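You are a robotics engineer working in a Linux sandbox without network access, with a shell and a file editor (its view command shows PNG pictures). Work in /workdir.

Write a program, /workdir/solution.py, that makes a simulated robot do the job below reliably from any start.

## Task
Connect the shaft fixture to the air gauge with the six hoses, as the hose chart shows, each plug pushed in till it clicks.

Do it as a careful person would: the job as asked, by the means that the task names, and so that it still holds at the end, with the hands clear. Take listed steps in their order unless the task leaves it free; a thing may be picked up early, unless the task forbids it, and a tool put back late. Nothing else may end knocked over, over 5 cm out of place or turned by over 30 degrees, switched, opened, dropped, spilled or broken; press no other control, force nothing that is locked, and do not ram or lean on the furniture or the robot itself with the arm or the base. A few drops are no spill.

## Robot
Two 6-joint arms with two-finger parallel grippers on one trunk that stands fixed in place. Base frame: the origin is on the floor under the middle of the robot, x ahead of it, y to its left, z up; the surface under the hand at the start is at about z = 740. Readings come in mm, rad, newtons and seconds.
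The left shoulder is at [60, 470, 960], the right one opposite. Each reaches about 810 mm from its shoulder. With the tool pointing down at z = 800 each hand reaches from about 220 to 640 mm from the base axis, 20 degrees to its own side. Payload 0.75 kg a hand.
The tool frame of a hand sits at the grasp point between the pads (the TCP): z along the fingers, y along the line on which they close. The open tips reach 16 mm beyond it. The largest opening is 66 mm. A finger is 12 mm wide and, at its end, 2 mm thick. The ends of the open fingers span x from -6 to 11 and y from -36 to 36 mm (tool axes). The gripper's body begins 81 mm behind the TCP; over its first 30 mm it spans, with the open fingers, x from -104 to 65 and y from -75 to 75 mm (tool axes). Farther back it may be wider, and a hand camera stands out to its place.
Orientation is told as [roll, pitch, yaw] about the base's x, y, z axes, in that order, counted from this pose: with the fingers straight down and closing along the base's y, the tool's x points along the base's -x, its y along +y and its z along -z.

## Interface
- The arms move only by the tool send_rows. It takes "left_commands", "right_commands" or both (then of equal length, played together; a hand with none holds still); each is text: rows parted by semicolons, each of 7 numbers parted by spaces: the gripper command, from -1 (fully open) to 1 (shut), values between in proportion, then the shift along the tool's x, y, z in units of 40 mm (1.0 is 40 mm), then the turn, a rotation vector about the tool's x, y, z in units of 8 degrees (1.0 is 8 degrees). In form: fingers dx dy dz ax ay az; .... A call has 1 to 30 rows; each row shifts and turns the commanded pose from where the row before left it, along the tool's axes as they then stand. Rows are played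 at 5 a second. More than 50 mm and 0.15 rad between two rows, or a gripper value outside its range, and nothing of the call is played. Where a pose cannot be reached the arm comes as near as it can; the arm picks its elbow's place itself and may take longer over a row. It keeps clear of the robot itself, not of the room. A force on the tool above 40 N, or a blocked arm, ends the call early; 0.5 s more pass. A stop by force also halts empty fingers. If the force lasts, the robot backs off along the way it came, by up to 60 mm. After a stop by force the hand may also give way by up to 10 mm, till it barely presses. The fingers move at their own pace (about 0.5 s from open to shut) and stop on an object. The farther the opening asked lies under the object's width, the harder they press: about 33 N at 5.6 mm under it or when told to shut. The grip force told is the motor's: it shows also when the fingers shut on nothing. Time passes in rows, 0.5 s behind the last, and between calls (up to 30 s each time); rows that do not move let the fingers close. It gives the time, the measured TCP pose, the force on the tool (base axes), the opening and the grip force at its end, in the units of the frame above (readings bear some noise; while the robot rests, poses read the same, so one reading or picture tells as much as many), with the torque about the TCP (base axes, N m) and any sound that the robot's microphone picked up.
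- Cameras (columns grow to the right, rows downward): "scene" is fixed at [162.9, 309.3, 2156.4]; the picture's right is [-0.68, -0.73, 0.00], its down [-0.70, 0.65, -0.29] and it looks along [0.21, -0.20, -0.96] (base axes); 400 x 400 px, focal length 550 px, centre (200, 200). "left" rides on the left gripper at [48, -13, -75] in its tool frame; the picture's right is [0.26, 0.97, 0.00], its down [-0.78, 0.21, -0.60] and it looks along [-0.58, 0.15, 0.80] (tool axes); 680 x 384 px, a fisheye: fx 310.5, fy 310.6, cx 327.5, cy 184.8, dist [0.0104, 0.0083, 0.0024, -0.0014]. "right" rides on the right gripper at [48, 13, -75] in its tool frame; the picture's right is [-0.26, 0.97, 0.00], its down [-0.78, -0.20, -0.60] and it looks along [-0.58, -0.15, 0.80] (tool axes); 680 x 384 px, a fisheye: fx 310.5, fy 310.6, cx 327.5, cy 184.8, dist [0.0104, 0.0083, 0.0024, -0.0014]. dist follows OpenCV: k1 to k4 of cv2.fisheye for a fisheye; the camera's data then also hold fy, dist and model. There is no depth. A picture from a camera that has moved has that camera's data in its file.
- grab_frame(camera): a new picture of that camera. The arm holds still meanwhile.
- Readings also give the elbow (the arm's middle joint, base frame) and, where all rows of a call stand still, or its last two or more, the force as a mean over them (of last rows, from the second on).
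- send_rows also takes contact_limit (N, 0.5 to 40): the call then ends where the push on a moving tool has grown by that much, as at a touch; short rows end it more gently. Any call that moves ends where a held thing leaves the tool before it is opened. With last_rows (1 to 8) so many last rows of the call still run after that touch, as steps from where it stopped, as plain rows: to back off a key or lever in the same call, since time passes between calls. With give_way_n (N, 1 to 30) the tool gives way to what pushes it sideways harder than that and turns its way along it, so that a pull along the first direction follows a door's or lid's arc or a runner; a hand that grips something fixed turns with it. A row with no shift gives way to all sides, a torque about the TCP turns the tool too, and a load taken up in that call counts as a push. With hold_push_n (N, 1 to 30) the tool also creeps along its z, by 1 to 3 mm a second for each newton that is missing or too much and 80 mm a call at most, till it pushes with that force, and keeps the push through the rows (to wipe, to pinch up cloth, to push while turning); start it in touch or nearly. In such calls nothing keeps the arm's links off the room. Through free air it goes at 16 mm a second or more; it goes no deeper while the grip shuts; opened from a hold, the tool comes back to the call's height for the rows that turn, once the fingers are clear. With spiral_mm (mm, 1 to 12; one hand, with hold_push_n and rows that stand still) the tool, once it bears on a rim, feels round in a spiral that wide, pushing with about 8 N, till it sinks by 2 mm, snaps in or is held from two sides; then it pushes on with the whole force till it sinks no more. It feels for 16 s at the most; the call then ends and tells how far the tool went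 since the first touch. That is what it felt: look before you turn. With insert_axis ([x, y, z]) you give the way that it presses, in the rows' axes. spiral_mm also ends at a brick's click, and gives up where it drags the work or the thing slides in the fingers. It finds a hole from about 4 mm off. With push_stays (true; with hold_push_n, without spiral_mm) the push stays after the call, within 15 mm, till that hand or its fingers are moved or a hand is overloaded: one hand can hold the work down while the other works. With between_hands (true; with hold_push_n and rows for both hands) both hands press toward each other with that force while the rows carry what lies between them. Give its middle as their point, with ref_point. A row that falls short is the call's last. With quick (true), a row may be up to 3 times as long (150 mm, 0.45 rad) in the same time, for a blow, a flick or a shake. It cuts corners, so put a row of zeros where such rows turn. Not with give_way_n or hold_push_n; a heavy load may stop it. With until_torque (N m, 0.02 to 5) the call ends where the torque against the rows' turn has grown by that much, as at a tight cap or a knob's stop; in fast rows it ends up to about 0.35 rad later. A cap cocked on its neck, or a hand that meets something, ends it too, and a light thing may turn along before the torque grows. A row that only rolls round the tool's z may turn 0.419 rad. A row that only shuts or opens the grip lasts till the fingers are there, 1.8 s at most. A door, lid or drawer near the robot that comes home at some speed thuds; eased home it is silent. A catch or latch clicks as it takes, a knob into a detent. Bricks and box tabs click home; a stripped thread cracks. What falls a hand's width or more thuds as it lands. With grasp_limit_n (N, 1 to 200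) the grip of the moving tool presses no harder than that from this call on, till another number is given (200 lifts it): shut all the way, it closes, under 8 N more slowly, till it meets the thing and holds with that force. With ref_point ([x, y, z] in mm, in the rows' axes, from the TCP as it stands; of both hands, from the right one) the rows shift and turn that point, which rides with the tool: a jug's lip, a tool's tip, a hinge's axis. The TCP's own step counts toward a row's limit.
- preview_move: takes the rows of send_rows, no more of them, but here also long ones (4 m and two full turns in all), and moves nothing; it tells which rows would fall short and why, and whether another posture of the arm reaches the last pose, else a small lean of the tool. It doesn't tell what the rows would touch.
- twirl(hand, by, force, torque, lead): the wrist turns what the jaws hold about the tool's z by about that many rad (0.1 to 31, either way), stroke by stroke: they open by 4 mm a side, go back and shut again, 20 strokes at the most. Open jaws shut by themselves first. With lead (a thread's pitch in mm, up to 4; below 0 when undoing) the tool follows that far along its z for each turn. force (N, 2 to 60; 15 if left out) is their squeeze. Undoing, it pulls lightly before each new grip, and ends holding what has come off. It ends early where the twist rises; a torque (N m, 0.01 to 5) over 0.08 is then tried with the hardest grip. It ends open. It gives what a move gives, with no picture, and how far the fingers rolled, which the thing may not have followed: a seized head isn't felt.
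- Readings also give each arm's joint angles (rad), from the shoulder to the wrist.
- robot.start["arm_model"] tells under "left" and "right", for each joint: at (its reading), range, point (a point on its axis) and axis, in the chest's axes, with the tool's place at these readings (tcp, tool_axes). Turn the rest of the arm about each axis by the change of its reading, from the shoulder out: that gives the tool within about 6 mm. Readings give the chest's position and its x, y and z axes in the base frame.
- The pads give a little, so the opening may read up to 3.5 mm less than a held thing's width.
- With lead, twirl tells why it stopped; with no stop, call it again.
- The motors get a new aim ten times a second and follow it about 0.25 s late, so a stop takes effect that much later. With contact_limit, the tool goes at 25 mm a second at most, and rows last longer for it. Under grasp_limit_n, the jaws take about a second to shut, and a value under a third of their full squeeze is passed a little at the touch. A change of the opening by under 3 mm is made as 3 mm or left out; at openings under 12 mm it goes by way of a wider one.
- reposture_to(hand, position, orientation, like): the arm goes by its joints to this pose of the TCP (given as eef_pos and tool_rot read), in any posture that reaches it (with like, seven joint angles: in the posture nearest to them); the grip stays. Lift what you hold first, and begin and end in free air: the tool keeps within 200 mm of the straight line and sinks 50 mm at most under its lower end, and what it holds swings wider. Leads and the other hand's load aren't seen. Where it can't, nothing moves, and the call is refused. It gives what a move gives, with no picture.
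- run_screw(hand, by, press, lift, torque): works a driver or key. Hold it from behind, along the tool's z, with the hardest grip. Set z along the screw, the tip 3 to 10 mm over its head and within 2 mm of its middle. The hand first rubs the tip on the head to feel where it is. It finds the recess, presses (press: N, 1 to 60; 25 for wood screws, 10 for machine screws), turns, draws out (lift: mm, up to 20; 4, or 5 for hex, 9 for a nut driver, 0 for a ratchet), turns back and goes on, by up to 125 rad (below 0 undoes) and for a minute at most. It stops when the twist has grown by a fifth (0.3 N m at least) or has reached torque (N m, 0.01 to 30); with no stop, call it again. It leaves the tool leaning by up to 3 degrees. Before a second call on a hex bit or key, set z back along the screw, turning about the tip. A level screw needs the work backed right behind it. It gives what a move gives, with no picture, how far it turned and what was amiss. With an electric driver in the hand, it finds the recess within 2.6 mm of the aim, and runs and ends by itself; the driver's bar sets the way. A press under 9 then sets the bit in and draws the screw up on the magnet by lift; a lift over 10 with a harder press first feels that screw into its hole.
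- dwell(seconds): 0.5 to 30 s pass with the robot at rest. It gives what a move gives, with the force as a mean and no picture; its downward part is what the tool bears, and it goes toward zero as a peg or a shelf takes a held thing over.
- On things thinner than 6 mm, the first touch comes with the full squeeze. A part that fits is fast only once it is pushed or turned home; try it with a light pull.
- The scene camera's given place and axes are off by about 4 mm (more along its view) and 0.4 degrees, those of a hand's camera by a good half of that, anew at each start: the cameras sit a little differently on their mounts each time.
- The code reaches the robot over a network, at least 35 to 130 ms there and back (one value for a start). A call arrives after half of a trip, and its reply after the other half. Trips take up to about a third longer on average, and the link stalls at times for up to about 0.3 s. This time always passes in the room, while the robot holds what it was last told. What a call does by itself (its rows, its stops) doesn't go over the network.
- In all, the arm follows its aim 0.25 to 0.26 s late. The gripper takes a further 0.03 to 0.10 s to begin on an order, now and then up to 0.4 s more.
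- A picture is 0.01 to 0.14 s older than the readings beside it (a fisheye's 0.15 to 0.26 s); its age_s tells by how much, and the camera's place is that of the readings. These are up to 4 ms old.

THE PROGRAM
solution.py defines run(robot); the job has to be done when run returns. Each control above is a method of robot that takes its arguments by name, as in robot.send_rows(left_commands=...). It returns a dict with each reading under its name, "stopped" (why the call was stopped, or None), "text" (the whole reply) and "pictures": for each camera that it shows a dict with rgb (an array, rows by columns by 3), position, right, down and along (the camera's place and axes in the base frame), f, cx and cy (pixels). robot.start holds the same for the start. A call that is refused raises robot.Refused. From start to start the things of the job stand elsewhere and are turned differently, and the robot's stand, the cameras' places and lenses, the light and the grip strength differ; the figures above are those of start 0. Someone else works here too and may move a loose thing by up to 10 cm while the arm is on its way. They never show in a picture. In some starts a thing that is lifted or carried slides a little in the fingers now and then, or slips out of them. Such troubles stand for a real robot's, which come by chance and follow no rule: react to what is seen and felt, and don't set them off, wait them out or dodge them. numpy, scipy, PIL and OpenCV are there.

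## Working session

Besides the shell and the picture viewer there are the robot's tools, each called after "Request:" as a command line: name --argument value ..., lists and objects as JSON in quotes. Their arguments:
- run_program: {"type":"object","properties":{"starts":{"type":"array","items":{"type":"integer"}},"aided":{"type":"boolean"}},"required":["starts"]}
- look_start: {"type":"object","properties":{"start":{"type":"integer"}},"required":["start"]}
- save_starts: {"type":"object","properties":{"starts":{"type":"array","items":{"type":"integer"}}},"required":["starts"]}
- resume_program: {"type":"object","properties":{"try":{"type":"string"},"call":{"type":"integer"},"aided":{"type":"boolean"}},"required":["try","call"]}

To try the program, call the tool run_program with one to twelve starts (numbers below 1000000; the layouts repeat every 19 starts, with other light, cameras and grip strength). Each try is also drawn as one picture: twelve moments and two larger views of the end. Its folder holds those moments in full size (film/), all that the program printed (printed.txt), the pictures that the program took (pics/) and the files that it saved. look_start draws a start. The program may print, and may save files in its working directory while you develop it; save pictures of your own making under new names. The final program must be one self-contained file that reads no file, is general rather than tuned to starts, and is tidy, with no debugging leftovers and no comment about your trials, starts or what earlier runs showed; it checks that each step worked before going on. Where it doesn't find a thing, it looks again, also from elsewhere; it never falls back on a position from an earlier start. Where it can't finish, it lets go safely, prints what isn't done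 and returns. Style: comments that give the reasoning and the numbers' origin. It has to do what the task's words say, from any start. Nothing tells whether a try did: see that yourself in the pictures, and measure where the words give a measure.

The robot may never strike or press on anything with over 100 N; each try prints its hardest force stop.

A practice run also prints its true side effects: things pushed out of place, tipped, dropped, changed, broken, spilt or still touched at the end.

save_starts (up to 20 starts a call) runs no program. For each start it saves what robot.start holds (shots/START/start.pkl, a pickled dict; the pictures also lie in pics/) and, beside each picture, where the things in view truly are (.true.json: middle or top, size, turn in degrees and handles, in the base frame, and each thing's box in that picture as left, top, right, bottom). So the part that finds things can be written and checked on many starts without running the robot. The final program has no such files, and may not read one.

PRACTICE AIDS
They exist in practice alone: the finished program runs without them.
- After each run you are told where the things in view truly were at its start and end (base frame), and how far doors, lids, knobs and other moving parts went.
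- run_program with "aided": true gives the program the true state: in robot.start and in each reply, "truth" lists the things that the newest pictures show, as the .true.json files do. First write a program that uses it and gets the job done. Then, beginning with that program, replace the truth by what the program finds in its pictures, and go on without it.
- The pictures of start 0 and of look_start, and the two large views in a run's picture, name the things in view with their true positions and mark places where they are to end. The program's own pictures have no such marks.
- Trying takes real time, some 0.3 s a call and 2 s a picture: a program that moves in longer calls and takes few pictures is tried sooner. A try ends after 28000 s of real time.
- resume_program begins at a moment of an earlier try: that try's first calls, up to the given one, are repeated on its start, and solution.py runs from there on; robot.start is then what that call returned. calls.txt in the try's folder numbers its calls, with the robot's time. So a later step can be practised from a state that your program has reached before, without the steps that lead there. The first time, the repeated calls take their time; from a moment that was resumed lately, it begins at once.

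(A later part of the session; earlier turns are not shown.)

```bash
cd /workdir && ls && wc -l src/* && cat src/10_base.py
```

```text
__pycache__
aim2.py
aim3.py
aimchk.py
aims.py
ba.py
ba2.py
build.py
calls.py
dev.py
devtools.py
ed.py
face0.py
fake.py
flow.py
fr.py
head.txt
hist.py
job67.pkl
lib0.py
lint.py
mont.py
old
pics
pushes.py
res.py
runs
shots
show.py
shp.py
solution.py
src
start0
summ.py
t1.py
t10.py
t11.py
t12.py
t13.py
t14.py
t15.py
t16.py
t17.py
t18.py
t19.py
t2.py
t20.py
t21.py
t22.py
t23.py
t24.py
t25.py
t26.py
t27.py
t3.py
t30.py
t31.py
t4.py
t40.py
t41.py
t42.py
t43.py
t44.py
t45.py
t46.py
t47.py
t48.py
t49.py
t5.py
t50.py
t51.py
t52.py
t53.py
t6.py
t60.py
t61.py
t62.py
t63.py
t64.py
t65.py
t66.py
t67.py
t68.py
t7.py
t8.py
t9.py
t_seat67.py
v
   155 src/10_base.py
   145 src/15_shapes.py
   328 src/20_survey.py
   234 src/25_plugs.py
   252 src/30_arm.py
    99 src/35_setup.py
   111 src/37_chart.py
   154 src/40_grasp.py
   135 src/45_insert.py
   378 src/50_handling.py
   267 src/60_job.py
  2258 total
import copy
import functools
import itertools

import cv2
import numpy as np
from scipy.optimize import least_squares
from scipy.spatial import ConvexHull
from scipy.spatial.transform import Rotation

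HANDS = ("left", "right")
UP = np.array([0.0, 0.0, 1.0])
TOOL_DOWN = np.diag([-1.0, 1.0, -1.0])      # the tool's axes at roll = pitch = yaw = 0
JOINTS = [0, 1, 3, 4, 5, 6]                 # the third of the seven listed joints is a dummy

BENCH_Z = 740.0                             # as the robot's description gives it
PITCH = 34.0                                # from socket to socket, on both blocks
SOCKET_Z = BENCH_Z + 45.0


# ==================================================================================================
# Geometry: cameras and arms
# ==================================================================================================

def unit(v):
    v = np.asarray(v, float)
    return v / (np.linalg.norm(v, axis=-1, keepdims=True) + 1e-12)


def ramp(value, low, high):
    return np.clip((value - low) / (high - low), 0, 1)


def turn(rotvec):
    """Rotation matrix of a rotation vector."""
    return cv2.Rodrigues(np.asarray(rotvec, float))[0]


def rotvec(matrix):
    return Rotation.from_matrix(matrix).as_rotvec()


def nearest_rotation(matrix):
    u, _, vt = np.linalg.svd(matrix)
    return u @ vt


def heading(yaw):
    return np.array([np.cos(yaw), np.sin(yaw), 0.0])


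def tool_axes(lean, yaw=0.0, roll=0.0):
    """Tool axes with the fingertips leaning forward along `yaw`, rolled about that line."""
    return Rotation.from_euler("ZXY", [yaw, roll, -lean]).as_matrix() @ TOOL_DOWN


class Camera:
    """A picture with its lens and its place (axes as columns: right, down, along)."""

    def __init__(self, data):
        self.rgb = np.asarray(data["rgb"])[..., :3]
        self.focal = np.array([data["f"], data.get("fy", data["f"])], float)
        self.centre = np.array([data["cx"], data["cy"]], float)
        self.dist = data.get("dist") if data.get("model") == "fisheye" else None
        self.R = nearest_rotation(np.array([data["right"], data["down"], data["along"]], float).T)
        self.p = np.array(data["position"], float)

    def _stretch(self, angle):
        k, a = self.dist, angle * angle
        return 1 + a * (k[0] + a * (k[1] + a * (k[2] + a * k[3])))

    def pixel_of(self, q):
        """Pixel of a point given in the camera's own axes."""
        if self.dist is None:
            scale = 1 / np.maximum(q[..., 2], 1e-6)
        else:
            r = np.hypot(q[..., 0], q[..., 1]) + 1e-9
            angle = np.minimum(np.arctan2(r, q[..., 2]), 1.5)
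            scale = angle * self._stretch(angle) / r
        return q[..., :2] * scale[..., None] * self.focal + self.centre

    def project(self, points):
        return self.pixel_of((np.asarray(points, float) - self.p) @ self.R)

    def shows(self, points):
        """Which points fall into the picture, and inside the fisheye's round field."""
        uv = self.project(points)
        inside = ((uv > 2) & (uv < np.array(self.rgb.shape[1::-1]) - 3)).all(-1)
        return inside & (np.linalg.norm(uv - self.centre, axis=-1) < 335)

    def log_rgb(self):
        return np.log(cv2.GaussianBlur(self.rgb.astype(np.float32), (0, 0), 0.7) + 15)

    def sample(self, points, image=None):
        """The picture's values at an array (rows, columns, 3) of points; 0 outside."""
        uv = self.project(points).astype(np.float32)
        image = self.rgb if image is None else image
        return cv2.remap(image, uv[..., 0], uv[..., 1], cv2.INTER_LINEAR)


def plane_grid(origin, across, down, half_width, half_height, step):
    """Points of a plane as a picture: `across` along its columns, `down` along its rows."""
    u = np.arange(-round(half_width / step), round(half_width / step) + 1) * step
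    v = np.arange(-round(half_height / step), round(half_height / step) + 1) * step
    return origin + u[None, :, None] * across + v[:, None, None] * down


class Chain:
    """An arm's kinematics, from the arm model that the robot tells."""

    def __init__(self, model, chest):
        self.at = np.array(model["at"])[JOINTS]
        self.points = np.array(model["point"])[JOINTS] + chest
        self.axes = unit(np.array(model["axis"])[JOINTS])
        self.limits = np.array(model["range"])[JOINTS]
        self.tcp = np.array(model["tcp"]) + chest
        self.tool = nearest_rotation(np.array(model["tool_axes"]).T)
        self.shoulder, elbow, wrist = self.points[[1, 2, 4]]
        self.links = np.linalg.norm([elbow - self.shoulder, wrist - elbow], axis=1)
        self.wrist_in_tool = (wrist - self.tcp) @ self.tool

    def forward(self, q):
        """Tool position and axes, and a point on and the direction of each joint's axis."""
        R, t, points, axes = np.eye(3), np.zeros(3), [], []
        for point, axis, angle in zip(self.points, self.axes, q - self.at):
            points.append(R @ point + t)
            axes.append(R @ axis)
            step = turn(axis * angle)
            t, R = t + R @ (point - step @ point), R @ step
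        return R @ self.tcp + t, R @ self.tool, np.array(points), np.array(axes)

    def stretch(self, p, R):
        """How many mm the wrist lies short of the arm's full length."""
        return self.links.sum() - np.linalg.norm(p + R @ self.wrist_in_tool - self.shoulder)

    def inverse(self, p, R):
        """Joint angles for a pose, with the elbow up and the wrist bent down; None if too far."""
        if self.stretch(p, R) < 0.5:
            return None
        line = p + R @ self.wrist_in_tool - self.shoulder
        span, (upper, fore) = np.linalg.norm(line), self.links
        radial = unit(np.cross(self.axes[1], UP))
        rise = [np.arctan2(link[2], link @ radial) for link in np.diff(self.points[[1, 2, 4]], axis=0)]
        upper_rise = np.arcsin(line[2] / span) + np.arccos((upper ** 2 + span ** 2 - fore ** 2) / (2 * upper * span))
        bend = np.arccos((span ** 2 - upper ** 2 - fore ** 2) / (2 * upper * fore))
        swing = np.arctan2(line[1], line[0]) - np.arctan2(radial[1], radial[0])
        q = np.r_[self.at[:3] + [swing * self.axes[0, 2], rise[0] - upper_rise, bend - (rise[0] - rise[1])], 0, 0, 0]
        # With the wrist straight, its three turns are Euler angles about the forearm.
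        _, straight, _, axes = self.forward(q)
        basis = nearest_rotation(np.c_[np.cross(axes[4], axes[3]), axes[4], axes[3]])
        m = basis.T @ R @ straight.T @ basis
        q[3:] = np.arctan2(m[1, 2], m[0, 2]), np.arccos(np.clip(m[2, 2], -1, 1)), np.arctan2(m[2, 1], -m[2, 0])
        q[5] *= np.sign(axes[3] @ axes[5])
        return q
```

```bash
cd /workdir && cat src/30_arm.py
```

```text
# ==================================================================================================
# Moving an arm
# ==================================================================================================

def axes_of(rpy):
    return Rotation.from_euler("xyz", rpy).as_matrix() @ TOOL_DOWN


def poses_between(start, end, step):
    """Poses along a straight line, at most `step` mm and 0.11 rad apart; without the start."""
    (p, R), twist = start, rotvec(start[1].T @ end[1])
    count = int(np.ceil(max(1, np.linalg.norm(end[0] - p) / step, np.linalg.norm(twist) / 0.11)))
    return [(p + (end[0] - p) * share, R @ turn(twist * share)) for share in np.arange(1, count + 1) / count]


def wrist_is_bent(q, leeway=0.0):
    return q[4] > 0.27 - leeway and abs(q[3]) < 1.9 + leeway


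def clears_stand(p, R):
    """By preview_move, the stand keeps a low hand out to x = 250, and to 280 if it leans back over it."""
    return p[0] > 256 + 70 * max(R[0, 2], 0) - max(p[2] - 800, 0) / 2


class Setback(Exception):
    """A step did not work; the job goes on with another attempt."""


TROUBLES = (Setback, ValueError, cv2.error)     # the last two: a picture left a fit with nothing to go on


class Arm:
    """One arm, moved in true coordinates.

    Each joint follows its aim like a spring with friction: it sags under the arm's weight and
    trails by a band of friction. Aims are set ahead by both, which are learnt on the way; to
    push, they are set further by the joint's share of the force over its stiffness.
    """
    # N m/rad, from how far each joint trailed while the tool pushed on a socket.
    STIFFNESS = np.array([70.0, 265.0, 227.0, 57.0, 180.0, 20.0])
    # Rad: how far each joint's aim lies from its reading over the bench, give or take 0.025.
    SAG = np.array([0.0, -20.0, -6.0, -2.0, 0.0, 0.0]) / 1000
    # In bands of friction, row by row; it dies down, so that each joint ends in its band's middle.
    SHAKE = np.zeros((11, 6))
    SHAKE[:, 0] = 1.3, 1.3, 1.3, -1.2, -1.2, -1.2, 1.1, 1.1, -1.0, -1.0, 0
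    SHAKE[:, 1] = SHAKE[:, 2] = 1.25, 1.25, -1.25, -1.25, 1.15, 1.15, -1.1, -1.1, 0.95, 0.95, 0

    def __init__(self, rig, hand):
        self.rig, self.hand = rig, hand
        self.side = 1 if hand == "left" else -1
        self.chain = rig.survey.chains[hand]
        self.aim = p, R = self.read_pose()
        self.opening = 66.0
        self.blocks = []        # those on which this arm is calibrated
        camera = Camera(rig.robot.start["pictures"][hand])
        self.mount = R.T @ (camera.p - p), R.T @ camera.R
        self.sag = self.SAG.copy()
        self.band = np.array([7.0, 13.0, 9.0, 1.5, 1.5, 2.5]) / 1000

    def reading(self, name):
        return self.rig.readings[f"{self.hand}_{name}"]

    def read_pose(self):
        return np.array(self.reading("eef_pos"), float), axes_of(self.reading("tool_rot"))

    @property
    def q(self):
        return np.array(self.reading("joint angles"))[JOINTS]

    def pose(self):
        """The tool's true position and axes."""
        p, R = self.read_pose()
        read_p, read_R, _, _ = self.chain.forward(self.q)
        true_p, true_R, _, _ = self.chain.forward(self.q + self.rig.survey.offsets(self.hand))
        change = true_R @ read_R.T
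        return true_p + change @ (p - read_p), change @ R

    def solve(self, p, R):
        """Joint readings at which the tool truly has this pose; None if out of reach."""
        q = self.chain.inverse(p, R)
        return None if q is None else q - self.rig.survey.offsets(self.hand)

    def fine_q(self):
        """The joint readings as worked out from the tool's pose, which is told more finely."""
        q = self.solve(*self.pose())
        return self.q if q is None else q

    def solve_bent(self, p, R):
        """As solve, but leaning the tool back as far as it takes to keep the wrist bent: a
        straight wrist would have to spin round."""
        axis = unit(np.cross(UP, p - self.chain.shoulder))
        for _ in range(30):
            q = self.solve(p, R)
            if q is None or wrist_is_bent(q, 0.02):
                break
            R = turn(0.02 * axis) @ R
        return q

    def reaches(self, p, R, slack=12.0):
        """In reach, with the wrist clear of its straight, singular position and of its limits,
        and the hand clear of the robot's stand."""
        if self.chain.stretch(p, R) < slack:
            return False
        q = self.solve(p, R)
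        low, high = self.chain.limits.T
        return wrist_is_bent(q) and bool(np.all((low + 0.15 < q) & (q < high - 0.15))) \
            and clears_stand(*self.chain.forward(q)[:2])

    def turns_back(self, p, R):
        """Whether the wrist gets from this pose to pointing ahead without passing its limit.
        Pointing ahead, its two rolls add up to the waist's angle."""
        q = self.solve(p, R)
        return abs(q[3] + q[5] - q[0]) < 2.8

    def play(self, aims, rest):
        """Send the joints through these aims, then hold still for `rest` rows."""
        rows = []
        for q in aims:
            for p, R in poses_between(self.aim, self.chain.forward(q)[:2], 47):
                was_p, was_R = self.aim
                rows.append(np.r_[(p - was_p) @ was_R / 40, np.degrees(rotvec(was_R.T @ R)) / 8])
                self.aim = p, R
        self.send(rows + [np.zeros(6)] * rest)

    def send(self, rows):
        for first in range(0, len(rows), 30):
            text = ";".join(" ".join(f"{x:.5f}" for x in (1 - self.opening / 33, *row))
                            for row in rows[first:first + 30])
            try:
                stopped = self.rig.note(self.rig.robot.send_rows(**{f"{self.hand}_commands": text}))["stopped"]
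            except self.rig.robot.Refused as refusal:
                stopped = f"refused, {refusal}"
            if stopped:
                # The aim is now where the arm was before it sagged, which isn't told.
                self.set_aim(self.q)
                raise Setback(stopped)

    def move(self, *poses, step=35, rest=1, free=True):
        """Go in straight lines through true poses; `free` says that nothing is touched at the end.
        At speed, momentum takes the joints some way into their band of friction."""
        last = self.pose()
        q, way, aims = self.fine_q(), np.zeros(6), []
        for pose in poses:
            for p, R in poses_between(last, pose, step):
                ahead = self.solve_bent(p, R)
                if ahead is None:
                    raise Setback("out of reach")
                way = np.clip(way + (ahead - q) / 0.001, -1, 1)
                aims.append(ahead + self.sag + 0.65 * self.band * way)
                q = ahead
            last = pose
        self.play(aims, rest)
        if self.q[4] < 0 or abs(self.q[3] - q[3]) > 1.5:
            raise Setback("the wrist has flipped over")
        if self.trails():
            self.play([], 2)
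        if self.trails():
            # Where a row falls short, the robot keeps the aim that it got to and doesn't tell;
            # all later rows would be off by as much.
            log("note", "RESYNC", (1000 * (q - self.q)).round().astype(int).tolist())
            self.set_aim(q)
        if free:
            self._learn(q, 0 * way)

    def creep(self, pose, rows=3, free=True):
        """A short, slow step. A few of them in one direction end within about 1 mm."""
        q, goal = self.fine_q(), self.solve(*pose)
        if goal is None:
            raise Setback("out of reach")
        way = np.clip((goal - q) / 0.0007, -1, 1)
        self.play(np.linspace(q, goal, rows + 1)[1:] + self.sag + self.band * way, 1)
        if free:
            self._learn(goal, way)

    def trails(self):
        """Whether a joint is farther from its aim than sag and friction account for."""
        aim = self.chain.inverse(*self.aim)
        return aim is None or np.abs(aim - self.sag - self.q).max() > 0.033

    def relax(self):
        """Stop pulling on whatever holds the hand back."""
        if self.trails():
            self.set_aim(self.q)

    def _learn(self, goal, way):
        """Take over only part of a miss: the joints' aims carry some 1.5 mrad of noise."""
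        if self.trails():
            return
        miss = np.clip(goal - self.fine_q(), -0.008, 0.008)
        self.sag = np.clip(self.sag + [0.4, 0.4, 0.4, 0.1, 0.1, 0.1] * miss, self.SAG - 0.025, self.SAG + 0.025)
        self.band[:3] = np.clip(self.band + 0.12 * way * miss, 0.003, 0.022)[:3]

    def press(self, pose, at, force, shake=True):
        """Hold a pose while the point `at` pushes on what it touches. Shaking the big joints
        across their bands of friction lets the tool find its place, so that a plug can't wedge."""
        q = self.solve(*pose)
        if q is None:
            raise Setback("out of reach")
        _, _, points, axes = self.chain.forward(q + self.rig.survey.offsets(self.hand))
        aim = q + self.sag + np.cross(axes, at - points) @ force / 1000 / self.STIFFNESS
        self.play(aim + self.band * self.SHAKE if shake else [aim], 1)

    def back_off(self, distance):
        """Straight back along the fingers, in whatever posture the arm is."""
        self.send([np.r_[0, 0, -distance / 5 / 40, 0, 0, 0]] * 5 + [np.zeros(6)])
        self.aim = self.aim[0] - distance * self.aim[1][:, 2], self.aim[1]

    def set_aim(self, q):
        """Go by the joints; unlike rows, which only shift the aim, this sets it outright. If
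        the arm can't get there, it stays where it is."""
        for _ in range(2):
            self.aim = p, R = self.chain.forward(q + self.sag)[:2]
            with contextlib.suppress(self.rig.robot.Refused):
                if not self.rig.note(self.rig.robot.reposture_to(
                        hand=self.hand, position=p.tolist(), like=np.insert(q, 2, 0.0).tolist(),
                        orientation=Rotation.from_matrix(R @ TOOL_DOWN).as_euler("xyz").tolist()))["stopped"]:
                    return
            log("note", "REFUSED")
            q = self.q
        self.aim = self.chain.forward(q + self.sag)[:2]

    def grip(self, opening, rest=3):
        self.opening = opening
        self.play([], rest)

    def look(self):
        data = self.rig.robot.grab_frame(camera=self.hand)["pictures"][self.hand]
        return self.rig.survey.place(HandView(data, self.hand, self.q, self.reading("width"), self.mount))

    def facing(self, target, distance, R, through=(-8.0, 0.0, -10.0)):
        """The pose in which the camera sees `target` at this distance, past a point of the tool
        frame: by default the middle of the gap between the fingers."""
        eye = self.mount[0]
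        return target - R @ (eye + distance * unit(through - eye)), R


class Rig:
    """The robot, with its latest readings."""

    def __init__(self, robot):
        self.robot, self.readings = robot, robot.start
        chest = np.round(robot.start["chest position"])
        self.survey = Survey({hand: Chain(robot.start["arm_model"][hand], chest) for hand in HANDS})
        self.arms = {hand: Arm(self, hand) for hand in HANDS}
        self.clicks = self.pops = 0

    def note(self, reply):
        """A plug snaps as its catch takes it, and pops as it is pulled out again."""
        self.readings, heard = reply, str(reply.get("heard"))
        self.clicks += "snap" in heard or "click" in heard
        self.pops += "pop" in heard
        return reply
```

```bash
cd /workdir && cat src/50_handling.py
```

```text
# ==================================================================================================
# The steps of the job
# ==================================================================================================

def is_near(a, b, mm, degrees):
    return np.linalg.norm(a[0] - b[0]) < mm and np.linalg.norm(rotvec(a[1].T @ b[1])) < np.radians(degrees)


class Handling:
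    """Finding plugs, picking them up, putting them down and plugging them in."""
    LOOK_BACK = 75.0        # from this far before a grasp, the camera sees the plug clear of the fingers
    # All of the bench that the arms reach; a look covers some 130 mm of it between the fingers.
    SEARCH_PLACES = np.r_[lattice((460, 340), range(-390, 400, 130)), lattice((560,), (-420, 250)),
                          lattice((240,), (-200, 0, 200))]

    def __init__(self, rig):
        self.rig, self.survey, self.arms = rig, rig.survey, list(rig.arms.values())
        self.active = None      # the arm at work
        self.hold = None        # how it holds a plug, if it does
        self.origin = None      # that plug as it lay, and the view of the bench there
        self.takers = {}        # socket -> the arms that can push a plug into it
        self.loose = []         # the plugs on the bench, as last seen
        self.haunts = {}        # colour -> where such a plug was last missed or lost
        self.clicked = set()    # sockets
        self.doubts = []        # a socket for each time that a plug was refused for its colour
        self.looks = 0

    # ---- getting about

    def use(self, arm):
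        """One arm works at a time; the other waits at its own side."""
        if self.active not in (None, arm):
            self.park()
        self.active = arm

    def park(self):
        self.active.opening = WIDE_OPEN
        self.travel(parked(self.active))

    def travel(self, goal, rest=1):
        """Up, across and down; where a block or a plug is in the way, back from it first."""
        arm, hold, obstacles = self.active, self.hold, self.survey.obstacles()
        here = arm.pose()
        load = () if hold is None else hold.corners()

        def room(pose):
            return clearance(pose, max(arm.opening, 15.0), obstacles, load)

        def via(pose, x, z):
            return np.array([min(pose[0][0], x), pose[0][1], max(pose[0][2], z)]), pose[1]

        enough, most, best = min(8, room(here) - 1, room(goal) - 1), -np.inf, None
        for low, x in itertools.product((CARRY_Z, min(CARRY_Z, here[0][2] + 8)), (np.inf, 480, 450, 420, 380)):
            way = [via(here, np.inf, low), via(here, x, low), via(here, x, CARRY_Z),
                   via(goal, x, CARRY_Z), via(goal, np.inf, CARRY_Z), goal]
            way = [b for a, b in zip([here] + way, way) if b is goal or not is_near(a, b, 2, 1)]
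            steps = [pose for a, b in zip([here] + way, way) for pose in poses_between(a, b, 15)]
            least = min(map(room, steps)) if min(arm.chain.stretch(*pose) for pose in steps) > 2 else -np.inf
            if least > most:
                most, best = least, way
            if most >= enough:
                break
        # A way that starts or ends in a tight spot may be a little tighter still.
        if most < min(enough - 1.5, 2):
            raise Setback("there is no clear way")
        arm.move(*best, step=35 if hold is None else 22, rest=rest, free=hold is None)

    # ---- finding plugs

    def scan(self, missing=None):
        """Look, and bring the list of loose plugs up to date; `missing` is a colour that was
        already sought in vain."""
        bench = BenchMap(self.active.look(), self.survey)
        found, unseen = bench.plugs(), []
        for old in self.loose:
            same = [new for new in found if np.linalg.norm(new.p - old.p) < 10 + 15 * (new.colour == old.colour)]
            if not same and bench.shows(old):
                # A shadow, or a hose across it, spoils a plug's colours but leaves most of its edges.
                again = bench.refine(old.p, old.yaw)
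                if again.strength > 0.6 and np.linalg.norm(again.p - old.p) < 10:
                    again.colour, again.likeness = old.colour, old.likeness
                    found.append(again)
                    continue
            if same and same[0].likeness < old.likeness:
                same[0].colour, same[0].likeness = old.colour, old.likeness
            elif not same and bench.shows_plainly(old):
                self.haunts[old.colour] = old.p
            elif not same:
                unseen.append(old)
        if missing:
            found += bench.strays(missing, found + unseen)
        self.loose = found + unseen
        log("scan", [(P.colour[:3], *P.p[:2].round().astype(int).tolist(), round(np.degrees(P.yaw)), round(float(P.quality), 2)) for P in found])
        return bench, found

    def look_at(self, place, height=190, missing=None):
        """Look down on a place, or as near to it as an arm gets; each time from a little
        elsewhere, so that no finger or glare hides the same spot twice."""
        if self.active.side * place[1] < -45:
            self.use(next(arm for arm in self.arms if arm is not self.active))
        arm, self.looks = self.active, self.looks + 1
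        p = np.array([place[0] - 45, place[1], BENCH_Z + height]) + [10, 20, 0] * heading(2.4 * self.looks)
        inward = unit([300, arm.side * 250, p[2]] - p)
        for pose in [(p + back * inward, tool_axes(0.0)) for back in range(0, 300, 10)]:
            if arm.reaches(*pose) and clearance(pose, WIDE_OPEN, self.survey.obstacles()) > 15:
                break
        arm.opening = WIDE_OPEN
        self.travel(pose, rest=3)
        return self.scan(missing)[0]

    def known(self, colour, count):
        return sorted((plug for plug in self.loose if plug.colour == colour),
                      key=lambda plug: (not plug.fresh, -plug.quality))[:count]

    def search(self, colour, count):
        """A fresh sight of so many loose plugs of a colour: first where they were, then ever
        farther from there."""
        places = [plug.p for plug in self.known(colour, count) if not plug.fresh]
        if colour in self.haunts:
            places += [self.haunts[colour]] * 2
        last = places[0] if places else self.active.pose()[0]
        places += sorted(self.SEARCH_PLACES, key=lambda place: np.linalg.norm((place - last)[:2]))
        for tries, place in enumerate(places):
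            if sum(plug.fresh for plug in self.known(colour, count)) == count:
                break
            self.look_at(place, missing=colour if tries >= 2 else None)
        return self.known(colour, count)

    def disturb(self):
        for plug in self.loose:
            plug.fresh = False

    # ---- picking up and putting down

    def approach(self, plug, plan):
        """Go before a plug and look again till the hand stands right for it as it now lies."""
        arm, pose = self.active, plan(plug)
        arm.opening = WIDE_OPEN
        for _ in range(4):
            self.travel(backed_off(pose, self.LOOK_BACK), rest=3)
            bench, found = self.scan()
            same = [new for new in found if new.colour == plug.colour and np.linalg.norm(new.p - plug.p) < 40]
            if not same:
                self.haunts[plug.colour] = plug.p
                self.loose = [old for old in self.loose if old is not plug]
                raise Setback(f"the {plug.colour} plug is not where it was")
            plug = min(same, key=lambda new: np.linalg.norm(new.p - plug.p))
            pose = plan(plug)
            if pose is None:
                raise Setback(f"the {plug.colour} plug has moved out of reach")
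            if is_near(arm.pose(), backed_off(pose, self.LOOK_BACK), 15, 12):
                break
        return bench, plug, pose

    def close_on(self, pose, crowded):
        """The fingers come down shut and open just over the thing, which sweeps aside hoses that
        hang there. Beside a hose that lies against it they open less, so as to land between the two."""
        arm = self.active
        arm.grip(SHUT, rest=2)
        for attempt in range(3):
            arm.move(backed_off(pose, 39), step=15, free=not attempt)
            for distance in (30, 22):
                arm.creep(backed_off(pose, distance))
            trace("above", arm, err=arm.pose()[0] - backed_off(pose, 22)[0], crowded=int(crowded))
            # Friction accounts for 6 mm at most, and for less once the arm has learnt its sag here.
            if not is_near(arm.pose(), backed_off(pose, 22), 12 - 3 * attempt, 8):
                raise Setback("something is in the fingers' way")
            if is_near(arm.pose(), backed_off(pose, 22), 1.7 if crowded else 2.2, 3):
                break
        arm.grip(19.0 if crowded else PICK_OPENING)
        self.disturb()
        arm.creep(backed_off(pose, -1.0), rows=6, free=False)
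        trace("down", arm, err=arm.pose()[0] - pose[0])
        if arm.pose()[0][2] > pose[0][2] + 2:
            arm.press(pose, pose[0], -4 * UP)
            arm.press(pose, pose[0], 0 * UP, shake=False)
            trace("pressed", arm, err=arm.pose()[0] - pose[0])
        before = arm.pose()
        arm.grip(0.0, rest=5)
        trace("shut", arm, err=arm.pose()[0] - pose[0])
        return (before[0] + arm.pose()[0]) / 2, arm.pose()[1]

    def drag(self, shifts):
        """Move just over the bench, by the first of these shifts for which there is room."""
        arm, obstacles = self.active, self.survey.obstacles()
        p, R = arm.pose()
        for shift in shifts:
            poses = [(p + 6 * UP + share * shift, R) for share in (0.2, 0.6, 1.0)]
            if all(arm.reaches(*pose, 5) and clearance(pose, PICK_OPENING, obstacles) > 2 for pose in poses):
                return arm.move(poses[0], poses[-1], step=12, rest=0, free=False)

    def pick(self, arm, plug, plan):
        """Take a plug off the bench; plan(plug) gives the grasp."""
        self.use(arm)
        bench, plug, pose = self.approach(plug, plan)
        log("grasp", plug.p.round(1), round(np.degrees(plug.yaw)), round(np.degrees(np.arcsin(plug.R[2, 0]))), round(float(plug.quality), 2))
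        self.origin, self.haunts[plug.colour] = (plug, bench), plug.p
        hold = Hold.between(self.close_on(pose, bench.is_crowded(plug)), plug)
        self.loose = [old for old in self.loose if old is not plug]
        if not self.has_plug():
            raise Setback(f"the fingers did not close on the {plug.colour} plug")
        # Shutting turns and shifts the plug till it lies flat in the middle between the pads.
        axis = unit(hold.R[:, 0] * [1, 0, 1])
        self.hold = Hold(hold.p * [1, 0, 1], np.c_[axis, [0, 1, 0], np.cross(axis, [0, 1, 0])])
        # Lifted at once, its nose would hook a hose that hangs over it.
        self.drag(np.outer((-40, -30), heading(plug.yaw)))

    def has_plug(self):
        """A hexagon reads 12.8 mm across its flats and 14.6 across its corners."""
        return self.active.opening == 0 and 11.5 < self.active.reading("width") < 16

    def tug(self, plug):
        """Draw a plug that can't be gripped out by its hose."""
        bench = self.look_at(plug.p - [45, 0, 0], height=220)
        stretches = [(length, Plug(p - GRIP_POINT * heading(yaw), plug_axes(yaw), plug.colour))
                     for length, p, yaw in bench.follow_hose(plug)]
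        for length, stretch in sorted(stretches, key=lambda option: option[0] + 100 * bench.is_crowded(option[1])):
            for arm in sorted(self.arms, key=lambda arm: -arm.side * stretch.p[1]):
                pose = any_grasp(arm, stretch, slack=14)
                if pose is None:
                    continue
                self.use(arm)
                self.travel(backed_off(pose, 55))
                log("note", "tug", stretch.p[:2].round().astype(int).tolist(), round(np.degrees(stretch.yaw)))
                self.close_on(pose, bench.is_crowded(stretch))
                if not 2 < arm.reading("width") < 11.5:
                    raise Setback(f"the fingers did not close on the {plug.colour} hose")
                self.drag(self.tugs(plug, stretch, HOSE_LENGTH - length))
                return self.let_go(PICK_OPENING)
        raise Setback(f"the {plug.colour} hose is out of reach")

    def tugs(self, plug, stretch, rest):
        """Shifts of a gripped stretch of hose that leave the rest of it slack, the best first.
        The hose may push its plug forward again, so that should not be in line with a plugged socket."""
        mouths = [(self.survey.socket(*socket), colour) for socket, colour in self.survey.filled.items()]
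        shifts = [-length * heading(way) for way in np.radians(range(-60, 61, 15)) for length in (100, 70, 40)]
        shifts = [shift for shift in shifts if all(np.linalg.norm(stretch.p + shift - mouth) < rest - 20
                                                   for mouth, colour in mouths if colour == plug.colour)]
        return sorted(shifts, key=lambda shift: 0.3 * shift[0] + 0.1 * shift @ stretch.R[:, 0]
                      - min([45] + [abs(plug.p[1] + shift[1] - mouth[1]) for mouth, _ in mouths]))

    def heading_to_put(self, arm, hold, p, yaw):
        """The nearest heading at which the arm can lay a plug down at p, or None."""
        obstacles, load = self.survey.obstacles(), hold.corners()
        for twist in np.radians([0, 15, -15, 30, -30, 45, -45, 60, -60, 90, -90]):
            pose = hold.tool_pose(p, yaw + twist)
            way_down = [(pose[0] + rise * UP, pose[1]) for rise in (0, 20, 38)]
            if arm.reaches(*pose) and arm.reaches(*backed_off(pose, self.LOOK_BACK)) and arm.turns_back(*pose) \
                    and all(clearance(step, WIDE_OPEN, obstacles, load) > 9 for step in way_down):
                return yaw + twist
        return None

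    def put_down(self, p, yaw, colour):
        """The fingers open wide: the hose swings the plug round, which would wedge it in a narrow gap."""
        arm, pose = self.active, self.hold.tool_pose(p, yaw)
        self.haunts[colour] = p
        self.travel((pose[0] + 15 * UP, pose[1]))
        arm.move((pose[0] - 1.0 * UP, pose[1]), step=8, free=False)
        trace("put", arm, err=arm.pose()[0] - pose[0], at=p, yaw=np.degrees(yaw))
        self.let_go(55.0)
        self.scan()

    def let_go(self, opening):
        arm, self.hold = self.active, None
        arm.relax()
        arm.grip(opening, rest=4)
        arm.move(backed_off(arm.pose(), 45), step=15, rest=0, free=False)
        arm.opening = WIDE_OPEN
        arm.move(backed_off(arm.pose(), self.LOOK_BACK - 40), step=20, rest=3)
        self.disturb()

    # ---- plugging in

    def insert(self, socket, colour):
        """Plug in what the hand holds. Held by its hexagon, a plug slides from about 27 N on."""
        way = Insertion(self.active, self.hold, socket)
        self.travel(way.standoff(), rest=3)
        self.haunts[colour] = self.survey.socket(*socket) - [70, 0, 0]
        clicks = self.rig.clicks
        if not is_near(self.active.pose(), way.standoff(), 20, 10):
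            raise Setback(f"the {colour} plug is held back by a hose")
        try:
            seen = way.inspect()
            log("colour", seen, colour)
            if seen != colour and (self.doubts.count(socket) < 3 or self.origin[0].likeness < 0.45):
                self.doubts.append(socket)
                raise Setback(f"the plug in the hand does not look {colour}")
            way.enter()
            way.push_home((17, 20, 23, 25, 27, 29), slide=3.5)
        except Setback as trouble:
            if self.has_plug() and way.tip()[0] < 5:
                self.hold = way.hold
                way.withdraw()
                raise
            print(f"Setback at socket {label(socket)}: {trouble}.")
        self.survey.filled[socket] = colour
        if self.rig.clicks > clicks:
            self.clicked.add(socket)
        trace("done" if socket in self.clicked else "NOCLICK", self.active, socket=label(socket))
        self.let_go(PICK_OPENING)

    def seat(self, arm, socket, depth):
        """Push a plug home by its boot, where the fingers bear on a cone and can't slide off. A taut
        hose bends right behind the boot and holds them up; then they come down farther forward."""
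        self.use(arm)
        clicks = self.rig.clicks
        for point, run_up in ((-25, 5), (-21, 0), (-17, 0), (GRIP_POINT, 0)):
            way = Insertion(arm, Hold.nominal(25, point=point, z=8), socket)
            try:
                if self.regrip(way.pose(depth - run_up), way.pose(depth)):
                    trace("boot", arm, point=point, tip=way.tip())
                    return way.push_home((9, 15, 20, 24, 27, 30, 32, 34), slide=-point / 2 + 1)
            finally:
                if self.rig.clicks > clicks:
                    self.clicked.add(socket)
                trace("done" if socket in self.clicked else "NOCLICK", arm, socket=label(socket), tip=way.tip())
                self.let_go(22.0)

    def regrip(self, landing, pose):
        """Come down astride a plug that sticks in a socket, and grip it; tells whether that worked."""
        arm = self.active
        arm.opening = 22.0
        self.travel(backed_off(landing, 36), rest=2)
        for back in (24, 12, 0):
            arm.creep(backed_off(landing, back), free=back > 12)
        arm.creep(pose, free=False)
        if not is_near(arm.pose(), pose, 5, 8):
            return False
        arm.grip(0.0, rest=5)
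        return 6.5 < arm.reading("width") < 16

    def depth_in(self, socket):
        """Look at a socket, from either side if need be: how deep its plug is in. Gives 0 if it
        is empty, and None if hoses hide it."""
        takers = self.takers[socket]
        self.use(self.active if self.active in takers else takers[0])
        arm, (mouth, inward) = self.active, (self.survey.socket(*socket), self.survey.block(socket[0])[1])
        arm.opening = WIDE_OPEN
        for back, aside in ((95, 13), (75, 35), (75, -5)):
            pose = mouth - back * inward + [0, arm.side * aside, 75], tool_axes(0.0)
            if not arm.reaches(*pose):
                pose = pose[0], tool_axes(np.radians(12))
            self.travel(pose, rest=3)
            view = arm.look()
            if self.survey.measure(view, *socket, 3) is not None:
                return 0.0
            depth, strength = plug_depth(view, self.survey, socket)
            trace("depth", arm, socket=label(socket), depth=depth, strength=strength)
            if strength > 0.6:
                return depth
        return None

    def recover(self):
        """After a setback: put down what the hand still holds, and get it clear."""
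        arm = self.active
        if self.hold is not None and self.has_plug():
            plug, bench = self.origin
            try:
                for p, yaw in bench.spots(plug.p, lambda p: np.clip(plug.yaw, -0.7, 0.7)):
                    yaw = self.heading_to_put(arm, self.hold, p, yaw)
                    if yaw is not None:
                        return self.put_down(p, yaw, plug.colour)
            except Setback as trouble:
                print(f"Setback while laying the plug down: {trouble}.")
        if self.hold is not None:
            self.haunts[self.origin[0].colour] = arm.pose()[0]
        self.hold = None
        self.disturb()
        arm.set_aim(arm.q)
        if arm.opening < WIDE_OPEN:
            arm.grip(max(arm.opening, PICK_OPENING if arm.pose()[0][2] > BENCH_Z + 35 else 45.0))
        p, R = arm.pose()
        if p[2] < CARRY_Z:
            arm.back_off((CARRY_Z - p[2]) / max(-R[2, 2], 0.5))
        arm.opening = WIDE_OPEN
        if not wrist_is_bent(arm.q, 0.1) or not arm.turns_back(*arm.pose()):
            arm.back_off(60)
            arm.set_aim(arm.solve(*parked(arm)))
```

```bash
cd /workdir && cat src/60_job.py
```

```text
# ==================================================================================================
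# The job
# ==================================================================================================

def relay_place(side):
    """Where the arm of this side hands a plug over: both reach it, the taker with some to spare."""
    return np.array([425.0, -35.0 * side, BENCH_Z + PLUG_RADIUS])


def left_and_right(plugs):
    """A hose's ends as they lie when one looks along its plugs."""
    ahead = unit(plugs[0].R[:, 0] + plugs[1].R[:, 0] + [0.3, 0, 0])
    return sorted(plugs, key=lambda plug: np.cross(plug.p, ahead)[2])


class Job(Handling):
    """What to do in which order."""

    def __init__(self, robot):
        super().__init__(Rig(robot))
        self.chart = {}                                 # colour -> its socket on the fixture and on the gauge
        self.depths = dict.fromkeys(SOCKETS, 10.0)      # how deep each plug was last seen in its socket

    def attempt(self, step, *arguments):
        """Do a step; after a setback, get the hand clear. Tells whether the step worked."""
        try:
            step(*arguments)
            return True
        except TROUBLES as trouble:
            print(f"Setback: {trouble}.")
        try:
            self.recover()
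        except TROUBLES as trouble:
            print(f"Setback while getting clear: {trouble}.")
        return False

    # ---- getting to know the bench

    def prepare(self):
        """Find the sockets and the plugs, calibrate both arms on the way, and read the chart."""
        for arm in self.arms:
            arm.set_aim(arm.solve(*parked(arm)))
        for sweep in SWEEPS:
            for arm in self.arms:
                self.attempt(self.explore, arm, sweep)
            self.takers = {socket: arms_for(self.arms, socket) for socket in SOCKETS}
            if all(self.takers.values()):
                break
        else:
            raise Setback("not all sockets were found within reach")
        if not any(self.attempt(self.study_chart) for _ in range(2)):
            raise Setback("without the chart no hose can be connected")

    def explore(self, arm, sweep):
        self.use(arm)
        if arm.hand not in self.survey.anchors:
            anchor_camera(arm)
        survey_blocks(arm, sweep)
        if arm.blocks:
            for x, y in ((400, 330), (430, 200), (380, 40)):
                self.travel((np.array([x, arm.side * y, 980.0]), tool_axes(0.0)), rest=3)
                self.scan()

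    def study_chart(self):
        self.use(self.rig.arms["left"])
        self.chart = read_chart(self.active)

    def empty(self, colour):
        return [socket for socket in self.chart[colour] if socket not in self.survey.filled]

    # ---- the order of the hoses

    def future_loop(self, colour):
        """Points along the V in which a hose will lie once both its ends are plugged in."""
        straight = 34.0     # so far a hose keeps the direction of its plug, whose boot ends 36 mm out
        a, b = (self.survey.socket(*socket) for socket in self.chart[colour])
        inward = self.survey.block("fixture")[1]
        a, b = a - 36 * inward, b - 36 * inward
        sag = np.sqrt(max(0.0, (HOSE_LENGTH / 2 - straight) ** 2 - np.linalg.norm(a - b) ** 2 / 4))
        corners = np.array([a, a, (a + b) / 2, b, b]) - np.outer([0, straight, straight + sag, straight, 0], inward)
        return np.linspace(corners[:-1], corners[1:], 20).reshape(-1, 3)

    def needed_places(self, colour):
        """Where the fingers will have to go down for this hose."""
        plugs = self.known(colour, len(self.empty(colour)))
        places = [plug.p for plug in plugs]
        ends = zip(left_and_right(plugs) if len(plugs) == 2 else plugs, self.empty(colour))
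        return places + [relay_place(np.sign(plug.p[1] - self.survey.socket(*socket)[1])) for plug, socket in ends
                         if not any(grasp_for_socket(arm, plug, socket) for arm in self.takers[socket])]

    def next_hose(self, colours):
        """The first of the order in which plugged hoses cover the least of what is still to be
        gripped; other things equal, the hoses that lie nearest to their sockets come first."""
        loops = {colour: self.future_loop(colour) for colour in colours}
        places = {colour: self.needed_places(colour) for colour in colours}

        def gap(place, colour):
            return np.linalg.norm((loops[colour] - place)[:, :2], axis=1).min()

        far = {colour: max([abs(place[1] - loops[colour][:, 1].mean()) for place in places[colour]], default=1e3)
               for colour in colours}
        cost = {(first, later): sum(ramp(-gap(place, first), -50, -15) for place in places[later])
                + 0.3 * ramp(far[first] - far[later], 0, 200)
                for first, later in itertools.permutations(colours, 2)}
        order = min(itertools.permutations(colours),
                    key=lambda order: sum(map(cost.get, itertools.combinations(order, 2))))
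        log("note", "order", [c[:3] for c in order], round(sum(map(cost.get, itertools.combinations(order, 2))), 1))
        return order[0]

    # ---- one hose

    def next_end(self, colour, plugs):
        """Which plug goes into which socket next. The hoses are stiff and bent to a U, and curl
        up over their neighbours unless the left end goes to the left socket. One that lies wholly
        beyond its sockets can't be dragged in that way, though, without burying its other end."""
        empty = self.empty(colour)
        if len(plugs) < 2:
            return plugs[0], min(empty, key=lambda socket: np.linalg.norm(self.survey.socket(*socket) - plugs[0].p))
        left, right = left_and_right(plugs)
        left_socket, right_socket = sorted(empty, key=lambda socket: -self.survey.socket(*socket)[1])
        left_y, right_y = self.survey.socket(*left_socket)[1], self.survey.socket(*right_socket)[1]
        if left.p[1] < right_y - 60:
            return left, right_socket
        one_arm = set(self.takers[left_socket]) & set(self.takers[right_socket])
        nearer = abs(right.p[1] - right_y) < abs(left.p[1] - left_y)
        if right.p[1] > left_y + 20 or (one_arm and nearer and left.p[1] > right_y + 10):
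            return right, right_socket
        return left, left_socket

    def advance(self, colour, stuck):
        """Plug in one end of a hose, or else lay it where the arm for its socket can take it."""
        plugs = self.search(colour, len(self.empty(colour)))
        if not plugs:
            raise Setback(f"no {colour} plug is in sight")
        plug, socket = self.next_end(colour, plugs)
        log("note", label(socket), plug.p[:2].round().astype(int).tolist(), round(np.degrees(plug.yaw)))
        if stuck:
            return self.tug(plug)
        for arm in self.takers[socket]:
            if grasp_for_socket(arm, plug, socket, slack=16):
                self.pick(arm, plug, lambda plug: grasp_for_socket(arm, plug, socket))
                return self.insert(socket, colour)
        others = [other.p for other in plugs if other is not plug]
        others += [self.survey.socket(*other) for other in self.chart[colour] if other in self.survey.filled]
        self.relay(plug, socket, others[0][1] if others else plug.p[1])

    def relay(self, plug, socket, tail_y):
        """Lay a plug where an arm for its socket can take it; its hose's other end lies at tail_y."""
        takers = self.takers[socket]
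        givers = sorted(self.arms, key=lambda arm: (arm not in takers, -arm.side * plug.p[1]))
        giver = next((arm for arm in givers if any_grasp(arm, plug, slack=16)), None)
        if giver is None:
            return self.tug(plug)
        wish = relay_place(giver.side)
        if giver in takers:
            wish[1] = giver.side * np.clip(giver.side * plug.p[1], 40, 350)
        self.use(giver)
        bench = self.look_at(wish + [0, 30 * giver.side, 0], height=240)
        hold = Hold.between(any_grasp(giver, plug), plug)

        def heading_at(p):
            """Once let go, a plug swings to point away from its hose's other end: by about
            13 degrees for each 100 mm between them, give or take 25."""
            return np.clip(0.0022 * (p[1] - tail_y), -0.7, 0.7)

        def risk(p, yaw):
            """That the plug settles where no taker reaches it."""
            settled = [Plug(p + [0, shift * giver.side, 0], plug_axes(yaw + swing), plug.colour)
                       for shift, swing in ((0, 0), (20, 0), (0, 0.4), (0, -0.4))]
            return 1.5 * sum(not any(arm.reaches(*grasp_pose(other, lean, 0), 18)
                                     for arm in takers for lean in (0.33, 0.5)) for other in settled)

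        for p, yaw in bench.spots(wish, heading_at, risk):
            laid, lying = self.heading_to_put(giver, hold, p, yaw), Plug(p, plug_axes(yaw), plug.colour)
            if laid is not None and any(grasp_for_socket(arm, lying, socket, 20) for arm in takers):
                self.pick(giver, plug, lambda plug: any_grasp(giver, plug))
                return self.put_down(p, laid, plug.colour)
        raise Setback(f"there is no place to hand over the {plug.colour} plug")

    def secure(self, socket):
        """Make sure of a plugged socket. A plug that hasn't clicked rests only 2 to 4 mm short,
        too little to be sure of in a picture; so it has to have clicked, and to be seen in place."""
        for attempt in range(4):
            depth = self.depth_in(socket)
            self.depths[socket] = depth or self.depths[socket]
            if depth == 0:
                self.haunts[self.survey.filled.pop(socket)] = self.survey.socket(*socket) - [70, 0, 0]
                self.clicked.discard(socket)
                raise Setback(f"socket {label(socket)} is empty")
            if socket in self.clicked and (depth is None or depth > Insertion.SEATED - 5.5 or attempt):
                return
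            if attempt < 3:
                takers = self.takers[socket]
                self.seat(takers[attempt % len(takers)], socket, min(self.depths[socket], 10.5))
        raise Setback(f"the plug in socket {label(socket)} does not click")

    def has_popped(self):
        return len(self.clicked) > self.rig.clicks - self.rig.pops

    def review(self):
        """Look at all plugged sockets, since later work may have pulled a plug out. If that
        leaves a pop unexplained, a plug has only left its catch: then they get another push,
        those first that stand out the most, till one clicks."""
        for socket in sorted(self.survey.filled):
            self.attempt(self.secure, socket)
        for socket in sorted(self.clicked, key=self.depths.get):
            if self.has_popped():
                self.attempt(self.seat, self.takers[socket][0], socket, min(self.depths[socket], 10.5))
        self.rig.pops = min(self.rig.pops, self.rig.clicks - len(self.clicked))

    def connect(self, colour):
        """Plug in both ends of a hose; after two setbacks in a row, shift the plug by its hose.
        It pays to keep at it: each further hose would cover this one."""
        setbacks = 0
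        for _ in range(14):
            empty = self.empty(colour)
            if not empty:
                return
            log("=====", colour)
            checkpoint(self)
            setbacks = 0 if self.attempt(self.advance, colour, setbacks % 3 == 2) else setbacks + 1
            for socket in empty:
                if socket in self.survey.filled:
                    self.attempt(self.secure, socket)
            if self.has_popped():
                self.review()

    def undone(self):
        return [socket for socket in SOCKETS if socket not in self.clicked]

    def work(self):
        """Hose after hose, with a few turns to spare for plugs that are pulled out again. One
        that fails waits for the next round."""
        for _ in range(3):
            failed = []
            for _ in range(len(self.chart) + 3):
                todo = [colour for colour in self.chart if self.empty(colour) and colour not in failed]
                if not todo:
                    break
                colour = self.next_hose(todo)
                self.connect(colour)
                if self.empty(colour):
                    failed.append(colour)
            log("=====", "check")
            checkpoint(self)
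            self.review()
            if not self.undone():
                return

    def finish(self):
        """Leave the hands open and clear of the work, and say how the job stands."""
        if self.active is not None:
            any(self.attempt(self.park) for _ in range(3))
        if self.undone():
            print("Not done: no plug has clicked into socket", ", ".join(map(label, self.undone())))
        else:
            print("Done: all twelve plugs have clicked in.")


def run(robot):
    job = Job(robot)
    try:
        job.prepare()
        job.work()
    except TROUBLES as trouble:
        print(f"Giving up: {trouble}.")
    job.finish()
```

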